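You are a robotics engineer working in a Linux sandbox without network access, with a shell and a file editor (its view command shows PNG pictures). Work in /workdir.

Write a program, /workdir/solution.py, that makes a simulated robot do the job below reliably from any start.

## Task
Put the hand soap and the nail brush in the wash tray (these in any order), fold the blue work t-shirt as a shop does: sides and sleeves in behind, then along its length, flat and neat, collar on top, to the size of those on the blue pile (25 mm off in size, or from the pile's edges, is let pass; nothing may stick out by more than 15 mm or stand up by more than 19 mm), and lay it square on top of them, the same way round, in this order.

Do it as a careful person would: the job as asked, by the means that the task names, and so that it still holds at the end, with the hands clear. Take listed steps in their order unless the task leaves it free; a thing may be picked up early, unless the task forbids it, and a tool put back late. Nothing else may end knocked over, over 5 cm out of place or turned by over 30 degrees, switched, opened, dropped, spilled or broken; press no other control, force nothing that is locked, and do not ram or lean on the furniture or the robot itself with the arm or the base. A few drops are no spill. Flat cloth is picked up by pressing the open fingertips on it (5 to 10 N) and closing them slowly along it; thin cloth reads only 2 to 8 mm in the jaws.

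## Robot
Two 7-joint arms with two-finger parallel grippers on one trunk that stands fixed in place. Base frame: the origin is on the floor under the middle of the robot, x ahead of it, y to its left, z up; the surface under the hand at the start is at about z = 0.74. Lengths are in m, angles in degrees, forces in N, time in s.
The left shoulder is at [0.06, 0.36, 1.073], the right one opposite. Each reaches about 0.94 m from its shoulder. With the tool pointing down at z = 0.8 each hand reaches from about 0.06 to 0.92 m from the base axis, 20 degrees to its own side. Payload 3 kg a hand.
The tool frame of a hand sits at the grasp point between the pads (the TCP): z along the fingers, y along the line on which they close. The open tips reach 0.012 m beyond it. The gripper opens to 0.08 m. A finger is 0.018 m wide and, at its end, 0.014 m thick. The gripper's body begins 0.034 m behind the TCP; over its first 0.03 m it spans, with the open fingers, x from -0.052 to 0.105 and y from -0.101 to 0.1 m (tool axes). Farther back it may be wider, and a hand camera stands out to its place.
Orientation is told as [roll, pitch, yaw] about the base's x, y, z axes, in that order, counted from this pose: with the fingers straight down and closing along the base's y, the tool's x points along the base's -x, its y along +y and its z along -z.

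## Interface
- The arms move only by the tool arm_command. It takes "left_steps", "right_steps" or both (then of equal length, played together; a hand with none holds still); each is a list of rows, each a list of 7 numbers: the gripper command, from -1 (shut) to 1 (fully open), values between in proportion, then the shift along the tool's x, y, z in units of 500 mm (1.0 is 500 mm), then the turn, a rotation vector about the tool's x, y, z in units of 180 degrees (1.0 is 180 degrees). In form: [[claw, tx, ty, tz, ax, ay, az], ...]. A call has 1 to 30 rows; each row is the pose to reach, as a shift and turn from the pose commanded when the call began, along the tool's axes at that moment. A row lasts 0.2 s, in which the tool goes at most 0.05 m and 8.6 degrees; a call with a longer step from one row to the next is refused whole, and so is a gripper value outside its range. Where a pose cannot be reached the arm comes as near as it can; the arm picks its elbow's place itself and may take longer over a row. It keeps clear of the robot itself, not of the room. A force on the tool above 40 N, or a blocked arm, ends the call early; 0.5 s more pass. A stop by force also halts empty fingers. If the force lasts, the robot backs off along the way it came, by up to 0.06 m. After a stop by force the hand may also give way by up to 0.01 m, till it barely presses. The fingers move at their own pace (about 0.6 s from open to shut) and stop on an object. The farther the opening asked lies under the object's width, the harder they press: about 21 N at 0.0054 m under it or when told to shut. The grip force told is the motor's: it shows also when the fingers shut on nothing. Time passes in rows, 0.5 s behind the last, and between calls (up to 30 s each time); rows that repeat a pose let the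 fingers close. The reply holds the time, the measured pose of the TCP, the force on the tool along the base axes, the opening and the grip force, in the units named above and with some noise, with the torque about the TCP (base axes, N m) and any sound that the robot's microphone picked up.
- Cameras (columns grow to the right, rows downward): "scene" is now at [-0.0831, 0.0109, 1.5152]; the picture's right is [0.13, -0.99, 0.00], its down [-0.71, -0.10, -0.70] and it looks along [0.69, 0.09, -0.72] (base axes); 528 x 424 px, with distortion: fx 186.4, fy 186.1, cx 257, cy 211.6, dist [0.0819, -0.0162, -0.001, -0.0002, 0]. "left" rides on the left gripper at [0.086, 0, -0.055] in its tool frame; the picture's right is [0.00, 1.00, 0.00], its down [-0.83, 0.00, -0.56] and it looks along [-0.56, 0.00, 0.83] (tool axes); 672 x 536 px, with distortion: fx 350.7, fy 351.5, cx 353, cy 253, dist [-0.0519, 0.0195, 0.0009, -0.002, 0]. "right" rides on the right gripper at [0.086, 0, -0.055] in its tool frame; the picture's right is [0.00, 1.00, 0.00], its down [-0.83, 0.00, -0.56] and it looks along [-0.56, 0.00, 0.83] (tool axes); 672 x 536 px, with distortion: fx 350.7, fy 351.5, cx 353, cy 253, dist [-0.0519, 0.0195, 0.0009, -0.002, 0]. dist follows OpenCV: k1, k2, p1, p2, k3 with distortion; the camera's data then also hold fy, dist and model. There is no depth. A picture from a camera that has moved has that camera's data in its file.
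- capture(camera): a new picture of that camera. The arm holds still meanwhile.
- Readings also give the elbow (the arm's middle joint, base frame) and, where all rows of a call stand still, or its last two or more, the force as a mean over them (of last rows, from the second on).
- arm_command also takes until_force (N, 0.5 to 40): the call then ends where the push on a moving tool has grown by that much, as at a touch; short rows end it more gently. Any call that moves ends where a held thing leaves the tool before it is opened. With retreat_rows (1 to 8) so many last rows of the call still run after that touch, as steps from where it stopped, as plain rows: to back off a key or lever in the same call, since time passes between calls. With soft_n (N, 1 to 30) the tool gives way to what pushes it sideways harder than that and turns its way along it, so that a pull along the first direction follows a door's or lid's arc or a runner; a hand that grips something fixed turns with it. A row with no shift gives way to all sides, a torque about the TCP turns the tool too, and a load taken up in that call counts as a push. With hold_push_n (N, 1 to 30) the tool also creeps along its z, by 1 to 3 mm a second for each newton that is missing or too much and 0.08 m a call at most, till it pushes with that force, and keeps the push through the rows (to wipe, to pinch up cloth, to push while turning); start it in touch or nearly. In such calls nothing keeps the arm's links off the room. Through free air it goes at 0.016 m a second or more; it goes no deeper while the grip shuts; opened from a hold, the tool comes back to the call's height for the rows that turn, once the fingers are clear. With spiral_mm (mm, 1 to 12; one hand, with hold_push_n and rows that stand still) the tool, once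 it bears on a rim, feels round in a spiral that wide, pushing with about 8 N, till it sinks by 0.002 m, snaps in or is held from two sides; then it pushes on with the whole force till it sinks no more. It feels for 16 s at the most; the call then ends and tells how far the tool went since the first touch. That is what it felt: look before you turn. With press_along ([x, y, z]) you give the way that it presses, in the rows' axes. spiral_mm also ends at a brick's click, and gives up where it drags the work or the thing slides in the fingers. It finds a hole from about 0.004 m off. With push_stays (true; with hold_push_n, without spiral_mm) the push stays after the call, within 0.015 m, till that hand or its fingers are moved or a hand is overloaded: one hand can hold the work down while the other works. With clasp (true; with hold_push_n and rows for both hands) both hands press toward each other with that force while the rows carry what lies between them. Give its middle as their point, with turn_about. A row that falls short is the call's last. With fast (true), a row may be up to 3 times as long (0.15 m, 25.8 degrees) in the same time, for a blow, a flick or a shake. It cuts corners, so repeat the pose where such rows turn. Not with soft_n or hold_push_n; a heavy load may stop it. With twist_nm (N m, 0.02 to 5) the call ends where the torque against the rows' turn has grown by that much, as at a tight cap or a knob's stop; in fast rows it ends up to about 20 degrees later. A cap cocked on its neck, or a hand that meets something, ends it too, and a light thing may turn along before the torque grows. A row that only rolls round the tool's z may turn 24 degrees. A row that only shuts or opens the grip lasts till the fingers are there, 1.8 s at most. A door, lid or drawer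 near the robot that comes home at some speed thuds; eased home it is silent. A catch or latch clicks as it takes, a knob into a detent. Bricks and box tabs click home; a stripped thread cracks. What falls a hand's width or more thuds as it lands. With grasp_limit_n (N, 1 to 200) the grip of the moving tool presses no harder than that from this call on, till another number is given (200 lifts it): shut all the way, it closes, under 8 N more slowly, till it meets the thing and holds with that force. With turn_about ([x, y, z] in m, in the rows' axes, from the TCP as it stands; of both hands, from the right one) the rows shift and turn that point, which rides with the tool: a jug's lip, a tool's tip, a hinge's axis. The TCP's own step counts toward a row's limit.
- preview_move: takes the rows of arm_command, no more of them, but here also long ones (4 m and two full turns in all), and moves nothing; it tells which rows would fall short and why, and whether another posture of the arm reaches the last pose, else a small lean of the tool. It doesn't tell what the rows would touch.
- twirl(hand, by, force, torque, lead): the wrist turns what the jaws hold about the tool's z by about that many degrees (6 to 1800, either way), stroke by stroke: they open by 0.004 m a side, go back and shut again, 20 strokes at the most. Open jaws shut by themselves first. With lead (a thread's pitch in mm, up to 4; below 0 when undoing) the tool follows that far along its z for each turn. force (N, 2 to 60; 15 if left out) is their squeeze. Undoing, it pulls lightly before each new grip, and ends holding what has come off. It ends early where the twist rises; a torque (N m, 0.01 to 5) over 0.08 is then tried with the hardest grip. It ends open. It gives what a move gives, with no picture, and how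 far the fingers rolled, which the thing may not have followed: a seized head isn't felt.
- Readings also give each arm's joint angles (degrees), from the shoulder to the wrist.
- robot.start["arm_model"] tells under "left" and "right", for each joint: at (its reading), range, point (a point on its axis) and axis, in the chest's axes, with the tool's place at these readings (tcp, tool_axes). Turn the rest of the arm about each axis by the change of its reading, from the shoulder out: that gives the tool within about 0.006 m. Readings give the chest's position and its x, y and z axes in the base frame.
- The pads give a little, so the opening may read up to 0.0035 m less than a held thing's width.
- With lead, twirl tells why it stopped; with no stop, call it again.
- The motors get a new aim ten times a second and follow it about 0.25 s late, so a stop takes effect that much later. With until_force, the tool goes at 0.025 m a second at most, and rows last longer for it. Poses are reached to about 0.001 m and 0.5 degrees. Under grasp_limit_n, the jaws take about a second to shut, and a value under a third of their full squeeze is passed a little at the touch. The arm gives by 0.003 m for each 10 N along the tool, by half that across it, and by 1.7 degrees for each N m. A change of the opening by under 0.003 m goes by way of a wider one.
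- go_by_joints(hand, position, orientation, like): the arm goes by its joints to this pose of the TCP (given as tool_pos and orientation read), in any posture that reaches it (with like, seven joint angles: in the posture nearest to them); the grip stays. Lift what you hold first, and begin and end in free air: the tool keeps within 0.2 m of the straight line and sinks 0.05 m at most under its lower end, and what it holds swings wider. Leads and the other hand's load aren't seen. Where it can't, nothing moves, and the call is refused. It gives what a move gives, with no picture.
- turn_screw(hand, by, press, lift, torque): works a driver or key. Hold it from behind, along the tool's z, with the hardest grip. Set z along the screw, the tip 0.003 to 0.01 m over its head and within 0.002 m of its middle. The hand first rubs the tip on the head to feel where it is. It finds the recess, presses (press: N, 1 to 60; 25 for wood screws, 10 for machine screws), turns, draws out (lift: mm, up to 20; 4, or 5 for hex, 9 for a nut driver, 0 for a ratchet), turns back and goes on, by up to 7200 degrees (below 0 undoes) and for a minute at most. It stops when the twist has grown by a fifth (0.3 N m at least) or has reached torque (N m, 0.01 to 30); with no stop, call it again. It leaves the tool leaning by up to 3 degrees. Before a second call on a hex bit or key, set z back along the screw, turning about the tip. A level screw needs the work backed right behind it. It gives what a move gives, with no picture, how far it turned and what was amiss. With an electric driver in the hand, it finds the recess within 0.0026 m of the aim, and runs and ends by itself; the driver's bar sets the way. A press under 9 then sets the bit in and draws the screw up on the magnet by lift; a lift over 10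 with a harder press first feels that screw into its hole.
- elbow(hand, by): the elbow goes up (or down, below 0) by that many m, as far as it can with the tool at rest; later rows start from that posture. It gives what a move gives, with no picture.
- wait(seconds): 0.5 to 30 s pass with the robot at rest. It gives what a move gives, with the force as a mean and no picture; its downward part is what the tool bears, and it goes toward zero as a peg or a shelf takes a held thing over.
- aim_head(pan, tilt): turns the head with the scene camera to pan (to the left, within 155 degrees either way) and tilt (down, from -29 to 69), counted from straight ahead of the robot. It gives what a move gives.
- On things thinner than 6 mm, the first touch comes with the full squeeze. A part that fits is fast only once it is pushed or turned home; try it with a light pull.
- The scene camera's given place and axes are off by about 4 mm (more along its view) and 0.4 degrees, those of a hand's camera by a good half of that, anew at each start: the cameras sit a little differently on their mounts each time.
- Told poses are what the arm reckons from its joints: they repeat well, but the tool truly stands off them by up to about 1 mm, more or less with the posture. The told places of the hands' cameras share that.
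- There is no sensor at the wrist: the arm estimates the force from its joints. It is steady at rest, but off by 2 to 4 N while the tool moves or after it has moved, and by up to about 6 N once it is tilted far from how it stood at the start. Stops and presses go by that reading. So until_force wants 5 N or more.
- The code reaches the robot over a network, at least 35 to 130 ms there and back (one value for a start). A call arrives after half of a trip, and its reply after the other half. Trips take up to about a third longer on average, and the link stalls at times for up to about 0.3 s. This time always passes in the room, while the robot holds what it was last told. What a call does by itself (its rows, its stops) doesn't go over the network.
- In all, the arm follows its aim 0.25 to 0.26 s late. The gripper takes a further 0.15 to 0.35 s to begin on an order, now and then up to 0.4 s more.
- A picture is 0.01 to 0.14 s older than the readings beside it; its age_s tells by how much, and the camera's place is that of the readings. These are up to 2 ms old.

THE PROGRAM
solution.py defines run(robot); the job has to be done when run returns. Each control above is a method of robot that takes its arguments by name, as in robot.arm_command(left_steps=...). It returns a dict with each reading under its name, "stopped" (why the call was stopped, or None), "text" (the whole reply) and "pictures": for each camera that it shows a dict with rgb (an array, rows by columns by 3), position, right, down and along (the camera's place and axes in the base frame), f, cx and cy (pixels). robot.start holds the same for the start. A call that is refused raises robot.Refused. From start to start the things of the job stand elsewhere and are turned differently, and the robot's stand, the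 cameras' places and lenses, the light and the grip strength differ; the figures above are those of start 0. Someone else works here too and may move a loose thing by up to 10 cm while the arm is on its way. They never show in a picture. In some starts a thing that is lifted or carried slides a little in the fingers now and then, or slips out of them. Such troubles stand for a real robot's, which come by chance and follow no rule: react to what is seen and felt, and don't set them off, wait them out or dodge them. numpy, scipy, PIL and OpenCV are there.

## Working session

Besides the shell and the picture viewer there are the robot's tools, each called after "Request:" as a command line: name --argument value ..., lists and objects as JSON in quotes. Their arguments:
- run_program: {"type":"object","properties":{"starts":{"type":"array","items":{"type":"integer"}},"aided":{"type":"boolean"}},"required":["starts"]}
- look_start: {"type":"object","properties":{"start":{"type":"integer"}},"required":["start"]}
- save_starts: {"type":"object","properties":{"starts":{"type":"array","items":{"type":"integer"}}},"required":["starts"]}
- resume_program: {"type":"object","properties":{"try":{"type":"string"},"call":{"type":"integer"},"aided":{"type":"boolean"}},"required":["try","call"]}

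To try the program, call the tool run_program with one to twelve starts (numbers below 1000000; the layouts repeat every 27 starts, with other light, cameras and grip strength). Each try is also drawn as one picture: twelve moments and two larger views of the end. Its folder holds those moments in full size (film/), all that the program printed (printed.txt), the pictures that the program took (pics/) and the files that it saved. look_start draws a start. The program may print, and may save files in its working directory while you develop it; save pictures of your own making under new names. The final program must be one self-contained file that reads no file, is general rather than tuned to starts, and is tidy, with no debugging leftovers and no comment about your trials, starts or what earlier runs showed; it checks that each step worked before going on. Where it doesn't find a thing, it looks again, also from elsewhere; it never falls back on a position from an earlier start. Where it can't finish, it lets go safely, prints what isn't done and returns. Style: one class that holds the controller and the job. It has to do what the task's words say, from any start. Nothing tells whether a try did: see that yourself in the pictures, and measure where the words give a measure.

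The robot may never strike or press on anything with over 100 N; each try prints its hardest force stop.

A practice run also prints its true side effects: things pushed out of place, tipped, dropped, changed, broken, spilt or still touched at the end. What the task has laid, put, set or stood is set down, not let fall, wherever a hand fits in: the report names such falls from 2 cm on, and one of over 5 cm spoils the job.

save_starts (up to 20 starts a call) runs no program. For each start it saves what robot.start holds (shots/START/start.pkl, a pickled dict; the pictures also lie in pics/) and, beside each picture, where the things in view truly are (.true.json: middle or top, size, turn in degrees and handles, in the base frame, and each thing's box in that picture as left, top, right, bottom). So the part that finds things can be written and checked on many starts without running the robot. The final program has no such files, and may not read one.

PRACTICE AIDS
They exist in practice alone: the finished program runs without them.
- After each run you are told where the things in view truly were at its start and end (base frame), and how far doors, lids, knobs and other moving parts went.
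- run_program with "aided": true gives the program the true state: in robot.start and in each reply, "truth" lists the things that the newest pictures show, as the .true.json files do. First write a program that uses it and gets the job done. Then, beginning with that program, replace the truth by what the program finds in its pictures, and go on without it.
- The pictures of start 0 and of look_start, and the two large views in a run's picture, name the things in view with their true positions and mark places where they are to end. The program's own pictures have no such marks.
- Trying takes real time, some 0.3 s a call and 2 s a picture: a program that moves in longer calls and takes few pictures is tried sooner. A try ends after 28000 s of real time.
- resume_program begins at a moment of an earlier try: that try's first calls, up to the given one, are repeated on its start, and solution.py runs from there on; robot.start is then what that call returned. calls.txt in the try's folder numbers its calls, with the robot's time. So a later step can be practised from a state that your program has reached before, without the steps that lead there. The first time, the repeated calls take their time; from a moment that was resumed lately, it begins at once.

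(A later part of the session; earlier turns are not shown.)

View /workdir/tmp/a.png

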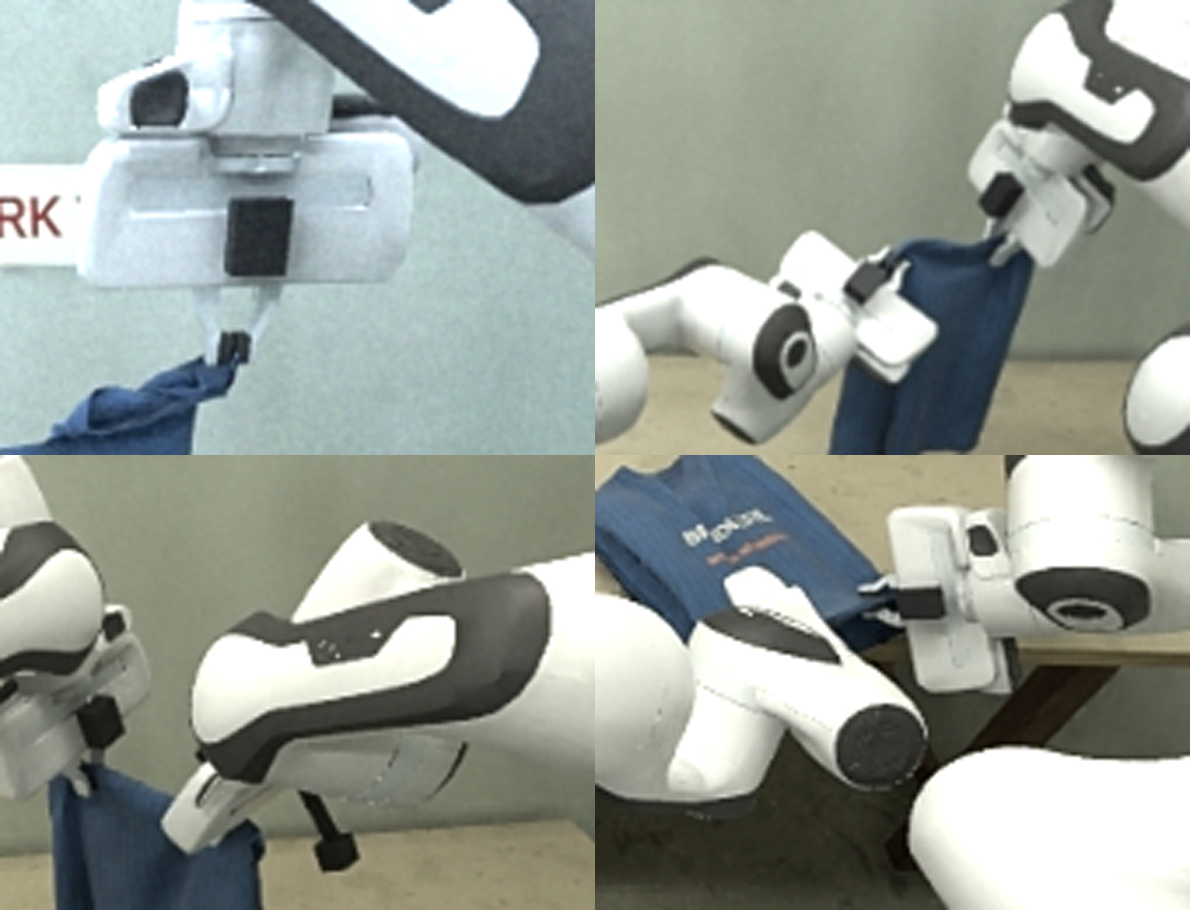

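```bash
cd /workdir; wc -l src/*.py dev/*.py; cat dev/mk2.sh
```

```text
  351 src/a_head.py
  182 src/b_tray.py
  129 src/c_spread.py
  116 src/d_fold.py
    4 src/z_run.py
  200 dev/base.py
   64 dev/devjob.py
   20 dev/e1.py
   52 dev/e2.py
   45 dev/e3.py
   22 dev/e4.py
   26 dev/e5.py
   38 dev/e6.py
   22 dev/fin.py
   34 dev/full.py
   10 dev/fv.py
   17 dev/mont.py
   11 dev/ov.py
   11 dev/pf.py
   35 dev/prep.py
   19 dev/pv.py
    5 dev/r1.py
   12 dev/r10.py
   28 dev/r11.py
   36 dev/r12.py
   70 dev/r13.py
   11 dev/r2.py
   22 dev/r3.py
   20 dev/r4.py
   24 dev/r5.py
    6 dev/r6.py
   16 dev/r7.py
   33 dev/r8.py
   15 dev/r9.py
    6 dev/rfull.py
   13 dev/t1.py
   17 dev/t2.py
    7 dev/t3.py
   12 dev/t4.py
   15 dev/t5.py
   35 dev/vis.py
    5 dev/which.py
 1816 total
#!/bin/bash
cat /workdir/src/[a-y]_*.py /workdir/dev/devjob.py "$@" > /workdir/solution.py; python -c "import ast;ast.parse(open('/workdir/solution.py').read())"
```

```bash
cd /workdir; cat src/a_head.py
```

```text
"""Put the soap and the nail brush in the wash tray, fold the work t-shirt and lay it on the pile.

A hand's pose is the vector [x, y, z, yaw, lean toward +x, lean toward +y] (m, degrees).
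A thing on the table is the vector [x, y, heading of its long side, length, width].
"""
import cv2
import numpy as np
from scipy import ndimage
from scipy.spatial.transform import Rotation

HANDS = ("left", "right")
SHOULDER = {"left": np.array([0.06, 0.36, 1.073]), "right": np.array([0.06, -0.36, 1.073])}
FINGERS_DOWN = np.diag([-1.0, 1.0, -1.0])
WIDE = 0.08                     # the gripper's full opening
TIP = 0.012                     # the fingertips reach this far beyond the TCP
FINGER = 0.018                  # a finger's width
ONE_PLY = 0.0012                # jaws that read less hold nothing
TABLE = 0.74
CLOTH = TABLE + 0.004           # top of a shirt that lies flat
PRESSED = TABLE + 0.0022        # fingertips aimed at this height press on it with 5 to 7 N

# The top view: a grid on a level plane, rows along x and columns along y.
CELL = 0.002
GRID = np.stack(np.meshgrid(np.arange(0.3, 1.3, CELL), np.arange(-0.95, 0.95, CELL), indexing="ij"), -1)

# Colour, rough length and width, and the heights between which the outline is seen.
THINGS = {
    "hand soap": ("green", 0.075, 0.046, 0.744, 0.762),
    "nail brush": ("wood", 0.084, 0.032, 0.758, 0.765),
    "wash tray": ("yellow", 0.16, 0.14, 0.755, 0.762),
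    "pile": ("blue", 0.35, 0.278, 0.762, 0.775),
}
PILE_TOP = 0.779
PILE_AHEAD, PILE_BEHIND = 0.177, 0.166          # from the middle of its outline to the collar's peaks and to the fold
LEFT_REACH, PILE_TURN = (0.765, -0.21), 24      # the pile is brought to where the left hand gets over its collar
TURN_RADIUS = 0.17              # of the pile's friction on the table

# The shirt's cut, and how it is folded.
HALF_HEM = 0.23
HALF_COLLAR = 0.073             # from the middle line to a peak of the collar
PEAK_FROM_SEAM = 0.185
LAID_LENGTH = 0.64              # from the hem to the collar's peaks
FOLD_LINE = 0.651               # from hem to shoulder, where a side is folded in
FOLDED_WIDTH = 0.27
FOLDED_LENGTH = 0.362           # of cloth from the collar's peaks to the cross fold
RIDGE = WIDE / 2                # a pinch gathers a ridge this high
HEM_INSET, SHOULDER_INSET = 0.016, 0.024
EDGE_INSET = 0.052              # held this far in, a side that is folded under hangs in balance and stays shut
SLEEVE_ON_HEAP = (0.0, -0.043)
SLEEVE_HEIGHT = 0.054
SLEEVE_YAW = 37
HEM_ON_HEAP = (0.165, -0.015)


def vec(*values):
    return np.array(values, float)


def unit(heading):
    return vec(np.cos(np.radians(heading)), np.sin(np.radians(heading)))


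def heading_of(direction):
    return np.degrees(np.arctan2(direction[1], direction[0]))


def nearest_turn(angle, to, period=360):
    return to + (angle - to + period / 2) % period - period / 2


def pose(xy, z, yaw=0, lean=(0, 0)):
    return vec(xy[0], xy[1], z, yaw, lean[0], lean[1])


def shifted(hand_pose, xy=(0, 0), z=0):
    return hand_pose + pose(xy, z)


def tilt(lean):
    return Rotation.from_rotvec(np.radians([lean[1], -lean[0], 0]))


def axes_of(hand_pose):
    turn = tilt(hand_pose[4:]) * Rotation.from_euler("z", hand_pose[3], degrees=True)
    return turn.as_matrix() @ FINGERS_DOWN


def turn_between(axes, other):
    return Rotation.from_matrix(axes.T @ other).as_rotvec()


def spare_reach(hand, hand_pose):
    """How much farther the arm could stretch at this pose."""
    along = axes_of(hand_pose)[:, 2]
    arm = SHOULDER[hand] - (hand_pose[:3] - 0.207 * along)
    rise = arm @ along
    return 0.7194 - np.hypot(rise, np.sqrt(arm @ arm - rise * rise) - 0.088)


def reaching(hand, xy, z, yaw, level_tips=False, lean=(0, 0)):
    """The pose with the least added lean that reaches a point; with level_tips both fingertips stay at one height."""
    outward = heading_of(np.array(xy) - SHOULDER[hand][:2])
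    way = unit(nearest_turn(yaw, outward, 180) if level_tips else outward)
    options = [pose(xy, z, yaw, lean + way * more) for more in range(0, 110, 2)]
    return max(options, key=lambda option: min(spare_reach(hand, option), 0.01))


def tips_at(hand, xy, z, yaw, lean=0):
    """The pose that puts both fingertips at a height, leaning along the yaw by at least so much."""
    place = reaching(hand, xy, z + TIP, yaw, level_tips=True, lean=lean * unit(yaw))
    slant = np.radians(np.hypot(*place[4:]))
    return shifted(place, z=TIP * (np.cos(slant) - 1) + FINGER / 2 * np.sin(slant))


def project(picture, points):
    """The pixels at which a picture shows these points."""
    rays = points - picture["position"]
    depth = np.maximum(rays @ np.array(picture["along"]), 1e-3)
    x, y = rays @ np.array(picture["right"]) / depth, rays @ np.array(picture["down"]) / depth
    k1, k2, p1, p2, k3 = picture["dist"]
    r2 = np.minimum(x * x + y * y, 4)
    gain = 1 + r2 * (k1 + r2 * (k2 + r2 * k3))
    column = picture["f"] * (x * gain + 2 * p1 * x * y + p2 * (r2 + 2 * x * x)) + picture["cx"]
    row = picture["fy"] * (y * gain + 2 * p2 * x * y + p1 * (r2 + 2 * y * y)) + picture["cy"]
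    return column.astype(np.float32), row.astype(np.float32)


def top_view(picture, layer, z):
    """A layer of the picture, cast on the level plane at height z."""
    column, row = project(picture, np.dstack([GRID, np.full(GRID.shape[:2], z)]))
    return cv2.remap(layer.astype(np.float32), column, row, cv2.INTER_LINEAR)


def disc(radius):
    side = 2 * int(round(radius / CELL)) + 1
    return cv2.getStructuringElement(cv2.MORPH_ELLIPSE, (side, side))


def grown(mask, radius):
    change = cv2.dilate if radius > 0 else cv2.erode
    return change(mask.astype(np.uint8), disc(abs(radius))) > 0


def patches(mask, least_area):
    """The connected parts of a top view's mask, the largest first."""
    labels, _ = ndimage.label(mask)
    areas = np.bincount(labels.ravel())[1:] * CELL ** 2
    return [labels == index + 1 for index in np.argsort(-areas) if areas[index] >= least_area]


def box_around(points):
    centre, size, angle = cv2.minAreaRect((points * 1000).astype(np.float32))
    heading = nearest_turn(angle if size[0] >= size[1] else angle + 90, 0, 180)
    return vec(centre[0] / 1000, centre[1] / 1000, heading, max(size) / 1000 + CELL / 2, min(size) / 1000 + CELL / 2)


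def in_frame(points, frame):
    """Points as [along, to the left of] a frame [x, y, heading]."""
    return (points - frame[:2]) @ np.stack([unit(frame[2]), unit(frame[2] + 90)], 1)


def from_frame(frame, along, left):
    return frame[:2] + along * unit(frame[2]) + left * unit(frame[2] + 90)


def covered_by(box, margin=0.0):
    return (np.abs(in_frame(GRID, box)) <= box[3:5] / 2 + margin).all(-1)


def profile(points, axis, side):
    """The outline of points on one side (+1 or -1) of an axis: stations across it, and the reach at each."""
    across = np.round(points[:, 1 - axis] / (2 * CELL)).astype(int)
    stations = np.unique(across)
    return stations * 2 * CELL, side * np.array(ndimage.maximum(side * points[:, axis], across - stations[0] + 1, stations - stations[0] + 1))


def fit_line(stations, values):
    """Slope and offset of the line that most of the values follow."""
    first, second = np.triu_indices(len(stations), max(1, len(stations) // 4))
    slope = np.median((values[second] - values[first]) / (stations[second] - stations[first]))
    return slope, np.median(values - slope * stations)


class Job:
    def __init__(self, robot):
        self.robot = robot
        self.state = robot.start
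        self.aim = {hand: self.measured(hand, 0) for hand in HANDS}
        self.gap = {hand: WIDE for hand in HANDS}
        self.table_colour = {}

    # ---- moving ----

    def measured(self, hand, near_yaw):
        turn = Rotation.from_euler("xyz", self.state[hand + "_orientation"], degrees=True)
        along = turn.apply([0, 0, -1])
        lean = unit(heading_of(along)) * np.degrees(np.arccos(np.clip(-along[2], -1, 1)))
        yaw = heading_of((tilt(lean).inv() * turn).apply([1, 0, 0]))
        return vec(*self.state[hand + "_tool_pos"], nearest_turn(yaw, near_yaw), *lean)

    def opening(self, hand):
        return self.state[hand + "_opening"]

    def play(self, rows, **options):
        """Play a list of (pose, opening) for each hand. Tells whether it ran to its end."""
        count = len(next(iter(rows.values())))
        for first in range(0, count, 30):
            steps = {}
            for hand in rows:
                origin, axes = self.aim[hand][:3], axes_of(self.aim[hand])
                part = rows[hand][first:first + 30]
                steps[hand + "_steps"] = [
                    vec(2 * gap / WIDE - 1, *((goal[:3] - origin) @ axes / 0.5), *(turn_between(axes, axes_of(goal)) / np.pi)).tolist()
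                    for goal, gap in part]
            self.state = self.robot.arm_command(**steps, **options)
            for hand in rows:
                goal, self.gap[hand] = rows[hand][first:first + 30][-1]
                actual = self.measured(hand, self.aim[hand][3] if self.state["stopped"] else goal[3])
                strayed = np.linalg.norm(actual[:3] - goal[:3]) > 0.015 or np.abs(actual[3:] - goal[3:]).max() > 4
                self.aim[hand] = actual if strayed or self.state["stopped"] or "out of reach" in self.state["text"] else goal
            if self.state["stopped"]:
                return False
        return True

    def move(self, paths, speed=0.23, rest=0, gaps=None, **options):
        """Lead each hand through its poses, both in step, easing in and out."""
        count = max(map(len, paths.values()))
        keys = {hand: np.array([self.aim[hand], *path, *path[-1:] * (count - len(path))]) for hand, path in paths.items()}
        legs = np.full(count, 1e-3)
        for key in keys.values():
            change = np.diff(key, axis=0)
            turn = np.hypot(change[:, 3], np.linalg.norm(change[:, 4:], axis=1)) + np.abs(change[:, 3]) * key[1:, 4:].any(1) * 0.3
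            legs = np.max([legs, np.linalg.norm(change[:, :3], axis=1) / speed, turn / 38], 0)
        times = np.append(0, np.cumsum(legs))
        ramp = min(0.6, times[-1])
        middles = 0.2 * (np.arange(np.ceil((times[-1] + ramp) / 0.2)) + 0.5)
        pace = np.minimum(1, np.minimum(middles, middles[::-1]) / ramp)
        moments = np.append(np.cumsum(pace) / pace.sum(), np.ones(rest)) * times[-1]
        return self.play({hand: [(vec(*(np.interp(moment, times, values) for values in key.T)), (gaps or self.gap).get(hand, self.gap[hand]))
                                 for moment in moments] for hand, key in keys.items()}, **options)

    def travel(self, paths, **options):
        """A move of empty hands on which nothing should be met. An arm that gets stuck is unwound and sent again."""
        for _ in range(2):
            self.move(paths, **options)
            stuck = [hand for hand, path in paths.items() if np.linalg.norm(self.aim[hand][:3] - path[-1][:3]) > 0.03]
            if not stuck:
                return
            if min(self.gap.values()) == 0:
                break
            for hand in stuck:
                self.unwind(hand)
            paths = {hand: [pose(path[0], max(path[0][2], TABLE + 0.2), path[0][3], path[0][4:]), *path] if hand in stuck else path[-1:]
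                     for hand, path in paths.items()}
        raise RuntimeError(f"a hand does not get where it should ({self.state['stopped'] or 'out of reach'})")

    def unwind(self, hand):
        """Take an arm back to its plain posture, high over the table's front."""
        self.move({hand: [shifted(self.aim[hand], z=max(TABLE + 0.25 - self.aim[hand][2], 0.01))]})
        self.state = self.robot.go_by_joints(hand=hand, position=[0.5, 1.2 * SHOULDER[hand][1], 1.1], orientation=[0, 0, 0],
                                             like=list(self.robot.start[hand + "_joint angles"]))
        self.aim[hand] = self.measured(hand, 0)

    def grip(self, gaps, rows=3, **options):
        return self.play({hand: [(self.aim[hand], gap)] * rows for hand, gap in gaps.items()}, **options)

    def pinch(self, spots, gap=WIDE):
        """Press the open fingertips on flat cloth and shut them along it."""
        self.travel({hand: [shifted(spot, z=0.05), shifted(spot, z=0.016)] for hand, spot in spots.items()}, gaps=dict.fromkeys(spots, gap))
        self.move({hand: [spot] for hand, spot in spots.items()}, speed=0.06)
        self.grip(dict.fromkeys(spots, 0), rows=1)

    # ---- seeing ----

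    def look(self, hand):
        """A picture from a hand's camera, with a mask for each colour of the job."""
        picture = dict(self.robot.capture(camera=hand)["pictures"][hand])
        return self.sort_colours(hand, picture)

    def sort_colours(self, hand, picture):
        colour = np.log(cv2.GaussianBlur(picture["rgb"].astype(np.float32), (0, 0), 1) + 4)
        clear = np.zeros(colour.shape[:2], bool)
        clear[2:342, 2:-2] = True          # the fingers fill the rows below
        if hand not in self.table_colour:
            samples = colour[clear]
            self.table_colour[hand] = np.median(samples[samples[:, 0] > np.percentile(samples[:, 0], 70)], 0)
        red, green, blue = np.moveaxis(colour - self.table_colour[hand], -1, 0)
        lit = clear & (green > -2)
        picture["masks"] = {
            "clear": clear,
            "blue": clear & (blue - red > 0.36) & (blue - green > 0.15),
            "green": lit & (green - red > 0.2) & (green - blue > 0.05),
            "wood": lit & (green - red < -0.1) & (blue - red < -0.24) & (green - blue < 0.48),
            "yellow": lit & (green - blue > 0.55),
            "table": clear & (green > -0.45) & (np.abs(blue - red) < 0.15),
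        }
        return picture

    @staticmethod
    def seen(picture, colour, *heights):
        """Where a colour lies in the top view; with several heights, the ground plan of a thing that spans them."""
        return np.all([top_view(picture, picture["masks"][colour], z) > 0.5 for z in heights], 0)

    def spot(self, picture, name):
        """Where a picture shows the whole of a thing, or None."""
        colour, length, width, low, high = THINGS[name]
        mask = ndimage.binary_fill_holes(grown(grown(self.seen(picture, colour, low, high), 0.002), -0.002))
        mask = grown(grown(mask, -width / 8), width / 8)
        hidden = grown(~self.seen(picture, "clear", low, high), 0.002)
        for patch in patches(mask, 0.55 * length * width):
            box = box_around(GRID[patch])
            filled = patch.sum() * CELL ** 2 / (box[3] * box[4])
            if filled > 0.8 and np.abs(box[3:] / (length, width) - 1).max() < 0.25 and not (patch & hidden).any():
                return box
        return None

    def way_up(self, hand, y):
        """The way to a place from which a hand's camera overlooks the table."""
        return [shifted(self.aim[hand], z=0.08 * (self.aim[hand][2] < TABLE + 0.1)), pose((0.55, y), 1.25)]

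    def survey(self, views):
        """Raise the hands over these places across the table and take a picture with each."""
        self.travel({hand: self.way_up(hand, y) for hand, y in views.items()}, gaps=dict.fromkeys(views, WIDE))
        return [self.look(hand) for hand in views]

    def find(self, name, pictures=()):
        """Find a thing in the pictures at hand, else look for it from other places."""
        for views in (None, {"left": 0.25, "right": -0.4}, {"left": 0.55, "right": -0.1}, {"left": 0.0, "right": -0.6}):
            for picture in self.survey(views) if views else pictures:
                box = self.spot(picture, name)
                if box is not None:
                    return box
        raise RuntimeError(f"the {name} is not to be seen")

    def shirt_in(self, picture, *heights):
        """The shirt's outline in the top view: the largest blue patch on the table beside the pile."""
        mask = ndimage.binary_fill_holes(self.seen(picture, "blue", *heights))
        mask &= ~covered_by(self.pile, 0.02) & (GRID[..., 1] < self.table_end)
        found = patches(grown(grown(mask, -0.004), 0.004), 0.02)
        return found[0] if found else None

    def take_stock(self):
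        pictures = self.survey({"left": 0.25, "right": -0.4})
        table = patches(grown(grown(self.seen(pictures[0], "table", TABLE), -0.01), 0.01), 0.05)
        if not table:
            raise RuntimeError("the table is not to be seen")
        self.table_front = np.percentile(profile(GRID[table[0]], 0, -1)[1], 30) - 0.002
        self.table_end = np.percentile(profile(GRID[table[0]], 1, 1)[1], 70)
        self.tray = self.tray_home = self.find("wash tray", pictures)
        self.pile = self.pile_home = self.find("pile", pictures[::-1])
        return pictures
```

```bash
cd /workdir; cat src/b_tray.py
```

```text
    # ---- the soap and the nail brush ----

    def aside(self, hand):
        """The way that takes the other hand out of this one's way."""
        other = HANDS[hand == "left"]
        return {other: [pose((0.5, SHOULDER[other][1] * 1.45), 1.08, self.aim[other][3])]}

    def lies_in_tray(self, item):
        corners = np.array([from_frame(item, a * item[3] / 2, b * item[4] / 2) for a in (-1, 1) for b in (-1, 1)])
        return (np.abs(in_frame(corners, self.tray)) < self.tray[3:] / 2 - 0.001).all()

    def pick(self, hand, name, item, off_centre):
        """Look at the item from close by and grip it across its width. Tells whether it is held."""
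        for _ in range(3):
            yaw = nearest_turn(item[2], -90 if hand == "left" else 90, 180)
            self.travel({hand: [pose(item, TABLE + 0.13, yaw)], **self.aside(hand)}, gaps={hand: WIDE})
            before, item = item, self.spot(self.look(hand), name)
            if item is None:
                return False
            if np.linalg.norm(item[:2] - before[:2]) < 0.03:
                break
        width = max(item[4], THINGS[name][2])
        grasp = pose(from_frame(item, off_centre, 0), TABLE + 0.018, nearest_turn(item[2], yaw, 180))
        if spare_reach(hand, grasp) < 0:
            return False
        self.travel({hand: [shifted(grasp, z=0.06), shifted(grasp, z=0.03)]}, gaps={hand: min(width + 0.018, WIDE)})
        self.move({hand: [grasp]}, until_force=8)
        if self.aim[hand][2] > grasp[2] + 0.007:
            return False
        self.grip({hand: 0}, rows=6)
        if abs(self.opening(hand) - width) > 0.009:
            self.grip({hand: min(width + 0.018, WIDE)})
            return False
        return True

    def carry(self, hand, way, floor):
        """Carry the held item just over the things on the table and set it down. Tells whether it got there."""
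        width, start = self.opening(hand), self.aim[hand]
        lifted = start[2] + 0.04
        path = [shifted(start, z=0.04)] + [pose(xy, lifted, yaw) for xy, yaw in way]
        down = shifted(path[-1], z=floor - TABLE - 0.04)
        if not self.move({hand: path + [shifted(down, z=0.02)]}, speed=0.18) or self.opening(hand) < width - 0.01:
            if self.opening(hand) < 0.01:
                return False
            down = pose(self.aim[hand], start[2], self.aim[hand][3])
        self.move({hand: [shifted(down, z=-0.006)]}, until_force=6)
        if self.aim[hand][2] > down[2] + 0.01 and floor > TABLE and self.opening(hand) > 0.01:
            self.move({hand: [pose(self.aim[hand], lifted, self.aim[hand][3]), pose(*way[-2][:1], lifted, way[-2][1])]}, speed=0.15)
            self.move({hand: [pose(self.aim[hand], start[2] - 0.006, self.aim[hand][3])]}, until_force=6)
        self.grip({hand: min(width + 0.014, WIDE)}, rows=4)
        return True

    def handover_place(self, picture):
        """The freest place near the table's front that both hands reach."""
        taken = ~self.seen(picture, "clear", TABLE) | (GRID[..., 0] < self.table_front)
        for colour in ("blue", "green", "wood", "yellow"):
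            taken |= grown(grown(self.seen(picture, colour, TABLE + 0.015), -0.004), 0.004)
        room = ndimage.distance_transform_edt(~taken)
        for hand in HANDS:
            room[np.linalg.norm(GRID - SHOULDER[hand][:2], axis=-1) > 0.76] = 0
        return GRID[np.unravel_index(room.argmax(), room.shape)]

    def stow(self, name, item, slot):
        """Put an item in the tray, slot from its middle; the right hand passes on what the left cannot reach."""
        for attempt in range(8):
            if self.lies_in_tray(item):
                return
            hand = "left" if spare_reach("left", pose(item, TABLE + 0.018)) > 0.012 else "right"
            if hand == "right":
                place = self.handover_place(self.survey({"right": -0.15, "left": 0.45})[0])
                way, floor = [(place, 90)], TABLE
            else:
                lane, yaw = self.table_front + 0.055, self.tray[2] - 90
                way = [((lane, item[1]), yaw), ((lane, self.tray[1] - 0.15), yaw), (from_frame(self.tray, slot, 0), yaw)]
                floor = TABLE + 0.004
            arrived = self.pick(hand, name, item, (0, 0, 0.012, -0.012)[attempt % 4]) and self.carry(hand, way, floor)
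            here = self.aim[hand]
            self.travel({hand: [shifted(here, z=0.08), pose(here, TABLE + 0.26, here[3])]})
            picture = self.look(hand)
            item = self.find(name, [picture])
            if hand == "left" and arrived:
                self.tray = self.tray_home = self.find("wash tray", [picture])
        if not self.lies_in_tray(item):
            raise RuntimeError(f"the {name} could not be put in the tray")

    def fill_tray(self, pictures):
        slots = {"hand soap": 0.029, "nail brush": -0.036}
        items = {name: self.find(name, pictures) for name in slots}
        for name in sorted(slots, key=lambda name: -items[name][1]):
            self.stow(name, items[name], slots[name])

    # ---- sliding the tray and the pile ----

    @staticmethod
    def stroke(hand, box, goal, side, lean, share):
        """The poses that push a box toward its goal, at side degrees from its heading; off centre, so that it turns too."""
        frame = vec(*box[:2], box[2] + side)
        depth, width = box[3:5] if side == 0 else box[4:2:-1]
        length = (goal[:2] - box[:2]) @ unit(goal[2] + side)
        most = share * np.degrees(length * max(width / 2 - 0.055, 0) / TURN_RADIUS ** 2)
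        turn = np.clip(goal[2] - box[2], -most, most)
        off_centre = -np.radians(turn) / length * TURN_RADIUS ** 2
        length /= np.cos(np.radians(goal[2] - box[2] - turn / 2))
        yaw = nearest_turn(frame[2], 45 if hand == "right" else -45, 180)
        path = []
        for part in (0, 0, 0.3, 0.7, 1):
            now = vec(*frame[:2] + part * length * unit(frame[2] + part * turn / 2), frame[2] + part * turn)
            behind = depth / 2 + 0.009 + lean * 0.0002 + (0 if path else 0.02)
            path.append(pose(from_frame(now, -behind, off_centre), TABLE + 0.0155, yaw + part * turn, lean * unit(now[2])))
        return path

    def shove(self, hand, box, goal, side, lean=0):
        """Push a box along the table with two open fingertips, low on its side. Tells about where it got to."""
        strokes = [self.stroke(hand, box, goal, side, lean, share) for share in (1, 0.6, 0.3, 0)]
        start, *path = max(strokes, key=lambda path: min(0, *(spare_reach(hand, place) for place in path)))
        self.travel({hand: [shifted(start, z=0.12), shifted(start, z=0.03)], **self.aside(hand)}, gaps={hand: WIDE})
        if self.move({hand: [start]}, until_force=8):
            self.move({hand: path}, speed=0.1)
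        end = self.aim[hand]
        clear = shifted(end, -0.015 * unit(box[2] + side), 0.004)
        self.travel({hand: [clear, shifted(clear, z=0.08)]})
        return box[:2] + end[:2] - path[0][:2]

    def slide_tray(self, y):
        """Push the tray along the table's front, till its middle is at y."""
        goal = vec(self.tray_home[0], y, self.tray_home[2])
        for _ in range(3):
            if abs(y - self.tray[1]) < 0.012:
                return
            self.shove("left", self.tray, goal, 90 * np.sign(y - self.tray[1]))
            self.travel({"left": [pose((self.tray[0] - 0.06, y), TABLE + 0.26, -45)]})
            self.tray = self.find("wash tray", [self.look("left")])
        if abs(y - self.tray[1]) > 0.025:
            raise RuntimeError("the wash tray does not slide")

    def look_over(self, xy):
        self.travel({"right": [pose((np.clip(xy[0] - 0.2, 0.44, 0.58), xy[1]), 1.25)]}, gaps={"right": WIDE})
        return self.look("right")

    def view_pile(self, xy):
        self.pile = self.find("pile", [self.look_over(xy)])

    def drag_pile(self, xy):
        """Draw the pile toward xy by pressing on its top. Tells about where it got to."""
        way, yaw = xy - self.pile[:2], self.pile[2]
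        press = tips_at("right", from_frame(self.pile, -0.02, 0), PILE_TOP - 0.0115, yaw, lean=12)
        self.travel({"right": [shifted(press, z=0.09), shifted(press, z=0.02)], **self.aside("right")}, gaps={"right": WIDE})
        if self.move({"right": [press]}, speed=0.02):
            self.move({"right": [shifted(press, way * (1 + 0.003 / np.linalg.norm(way)))]}, speed=0.05)
        self.travel({"right": [shifted(self.aim["right"], z=0.07)]})
        return self.pile[:2] + self.aim["right"][:2] - press[:2]

    def fetch_pile(self):
        """Bring the pile to where both hands reach over it."""
        self.view_pile(self.pile)
        self.pile_home = self.pile
        for _ in range(10):
            turn = PILE_TURN - self.pile[2] if self.pile[2] < PILE_TURN - 8 else 0
            heading = self.pile[2] + turn
            goal = vec(*from_frame(vec(*LEFT_REACH, heading), -PILE_AHEAD, EDGE_INSET - FOLDED_WIDTH / 2), heading)
            run_up = np.radians(turn) * TURN_RADIUS ** 2 / 0.12
            target = goal[:2] - run_up * unit(heading + 90 - turn / 2)
            if np.linalg.norm(target - self.pile[:2]) > (0.03 if turn else 0.015):
                self.view_pile(self.drag_pile(target))
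            elif turn:
                self.view_pile(self.shove("right", self.pile, goal, 90))
            else:
                return
        raise RuntimeError("the pile does not slide")

    def return_pile(self):
        """Push the pile back to its place, with the fingers leaning clear of the shirt on it."""
        home = self.pile_home
        for _ in range(8):
            ahead, left = -in_frame(self.pile[:2], home)
            if abs(left) < 0.015 and ahead < 0.015:
                return
            side = 90 * np.sign(left) if abs(left) >= 0.015 else 0
            self.view_pile(self.shove("right", self.pile, home, side, lean=14))
        if np.linalg.norm(self.pile[:2] - home[:2]) > 0.035:
            raise RuntimeError("the pile does not slide back")
```

```bash
cd /workdir; cat src/c_spread.py
```

```text
    # ---- spreading the shirt ----

    def find_shirt(self, y, *heights):
        for view in (y, y + 0.1, y - 0.1):
            self.travel({"left": self.way_up("left", view), "right": self.way_up("right", view - 0.65)}, gaps=dict.fromkeys(HANDS, WIDE))
            mask = self.shirt_in(self.look("left"), *heights)
            if mask is not None:
                return mask
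        raise RuntimeError("the shirt is not to be seen")

    @staticmethod
    def corner_near(mask, xy, radius):
        """A place to pinch just inside the outline's sharpest corner near xy, or None."""
        cover = cv2.filter2D(mask.astype(np.float32), -1, disc(0.022) / disc(0.022).sum())
        distance = np.linalg.norm(GRID - xy, axis=-1)
        score = np.where(mask & (distance < radius), cover + 2 * distance, np.inf)
        tip = np.unravel_index(score.argmin(), score.shape)
        if not score[tip] < 0.6:
            return None
        inward = GRID[mask & (np.linalg.norm(GRID - GRID[tip], axis=-1) < 0.025)].mean(0) - GRID[tip]
        return GRID[tip] + 0.016 * inward / np.linalg.norm(inward)

    def take_sleeve(self, heap):
        """Nip the flap that lies on top of the heap, no deeper than it takes to catch it."""
        xy = from_frame(heap, *SLEEVE_ON_HEAP)
        for z in TABLE + SLEEVE_HEIGHT - vec(0, 0.009, 0.018, 0.027):
            nip = reaching("right", xy, z, heap[2] + SLEEVE_YAW)
            self.travel({"right": [shifted(nip, z=0.06), nip]}, gaps={"right": 0.05})
            self.grip({"right": 0}, rows=1)
            self.move({"right": [shifted(nip, (0, -0.03), 0.04)]})
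            if self.opening("right") > ONE_PLY:
                return
        raise RuntimeError("the sleeve could not be taken")

    def take_hem_corner(self, xy):
        for _ in range(3):
            self.travel({"left": [pose(xy + (0, 0.03), TABLE + 0.14)]}, gaps={"left": WIDE})
            mask = grown(grown(self.seen(self.look("left"), "blue", CLOTH + 0.006), -0.002), 0.002)
            corner = self.corner_near(mask, xy, 0.05)
            if corner is not None:
                self.pinch({"left": tips_at("left", corner, CLOTH, 0)}, 0.056)
                if self.opening("left") > ONE_PLY:
                    return
        raise RuntimeError("the hem's corner could not be taken")

    def take_from_heap(self):
        """Take one side of the shirt: the sleeve's end in the right hand, the hem's corner in the left."""
        points = GRID[self.find_shirt(0.15, CLOTH, TABLE + 0.03)]
        axis = np.linalg.eigh(np.cov(points.T))[1][:, 1]
        axis *= -np.sign((((points - points.mean(0)) @ axis) ** 3).mean())     # toward the broad end
        heap = vec(*points.mean(0), heading_of(axis))
        corner = from_frame(heap, *HEM_ON_HEAP)
        self.travel({"left": [pose(corner + (-0.05, 0.2), TABLE + 0.2)],
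                     "right": [pose(heap[:2] + (-0.03, -0.1), TABLE + 0.2, heap[2] + SLEEVE_YAW)]})
        self.take_sleeve(heap)
        self.travel({"right": [pose(from_frame(heap, -0.14, 0), TABLE + 0.15, 180)], "left": [pose(corner + (0, 0.03), TABLE + 0.14)]})
        self.take_hem_corner(corner)

    def take_far_side(self, mask):
        """Take the two far corners of a shirt that lies spread, but not smooth."""
        points, spots = GRID[mask], {}
        for hand, way, yaw in (("left", 45, 0), ("right", -25, 180)):
            tip = points[(points @ unit(way)).argmax()]
            spots[hand] = tips_at(hand, tip - 0.025 * unit(way), PRESSED, yaw)
        self.travel({hand: [shifted(spot, z=0.15)] for hand, spot in spots.items()})
        self.pinch(spots, 0.056)
        self.holding()

    def holding(self):
        if min(self.opening(hand) for hand in HANDS) < ONE_PLY:
            raise RuntimeError("the shirt slipped from a hand")

    def lead(self, places, yaws, **options):
        """Move the cloth in both hands through places: for each a pair of (xy, z)."""
        self.sweep([{hand: reaching(hand, *place[side], yaws[side]) for side, hand in enumerate(HANDS)} for place in places], **options)

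    def sweep(self, keys, **options):
        """Move the cloth in both hands through pairs of poses."""
        self.travel({hand: [key[hand] for key in keys] for hand in HANDS}, **options)
        self.holding()

    def let_go(self, gap, ways):
        """Open both hands and draw them off the cloth, each along its way."""
        self.grip(dict.fromkeys(HANDS, gap), rows=1)
        self.move({hand: [shifted(self.aim[hand], way[:2], way[2]), shifted(self.aim[hand], way[:2], 0.09)] for hand, way in zip(HANDS, ways)})

    def lay_open(self):
        """Let the shirt hang from its side, then draw it over the table's front edge, so that it lies smooth, face up."""
        span, edge, slant, yaws = 0.54, self.table_front, 0.16, (0, 180)
        right = max(-0.13, self.pile[1] + 0.27)
        self.lead([(((0.7, 0.25), 1.0), ((0.7, -0.15), 1.1)), (((0.55, 0.36), 1.3), ((0.55, -0.16), 1.41))], yaws)
        self.lead([(((edge - 0.075, right + span - slant), TABLE + 0.24), ((edge - 0.075, right - slant), TABLE + 0.26))], yaws)
        places = []
        for drawn, slope, rest in ((0.25, 70, 0.9), (0.25, 45, 0.7), (0.26, 25, 0.5), (0.29, 10, 0.3), (0.335, 3, 0)):
            ends = [(edge, CLOTH + 0.004) + (drawn + extra) * unit(slope) for extra in (0, 0.02)]
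            places.append([((x, right + y - slant * rest), z) for (x, z), y in zip(ends, (span, 0))])
        self.lead(places, yaws)
        self.let_go(0.04, [(0, 0.04, 0.01), (0, -0.04, 0.01)])

    def side_fold_line(self, mask):
        """The ends, at hem and shoulder, of the line on which the far side folds in; None if the shirt does not lie open."""
        points = GRID[mask & (GRID[..., 0] > self.table_front + 0.02)]
        (ys, far), (xs, left) = profile(points, 0, 1), profile(points, 1, 1)
        seam = (ys < ys[-1] - 0.08) & (ys > ys[-1] - 0.3)
        hem = xs < np.median(far[ys > ys[-1] - 0.3]) - 0.04
        if min(seam.sum(), hem.sum()) < 30:
            return None
        (seam_slope, seam_x), (hem_slope, hem_y) = fit_line(ys[seam], far[seam]), fit_line(xs[hem], left[hem])
        y = (hem_y + hem_slope * seam_x) / (1 - hem_slope * seam_slope)
        corner = vec(seam_x + seam_slope * y, y, heading_of((-seam_slope, -1)))     # heading up the side seam
        inward, up = profile(in_frame(points, corner) * (1, -1), 0, 1)
        sharpness = up - (np.interp(inward - 0.025, inward, up) + np.interp(inward + 0.025, inward, up)) / 2
        peak = np.where(np.abs(inward - PEAK_FROM_SEAM) < 0.04, sharpness, 0).argmax()
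        if sharpness[peak] < 0.005 or abs(seam_slope + hem_slope) > 0.2 or abs(up[peak] - LAID_LENGTH) > 0.035:
            return None
        across = inward[peak] - FOLDED_WIDTH / 2 + HALF_COLLAR
        return corner[:2] + (HALF_HEM - FOLDED_WIDTH / 2) * unit(heading_of((-1, -hem_slope))), from_frame(corner, np.interp(across, inward, up), -across)

    def spread_shirt(self):
        self.take_from_heap()
        for _ in range(3):
            self.lay_open()
            mask = self.find_shirt(0.15, CLOTH)
            line = self.side_fold_line(mask)
            if line is not None:
                return line
            self.take_far_side(mask)
        raise RuntimeError("the shirt does not lie open")
```

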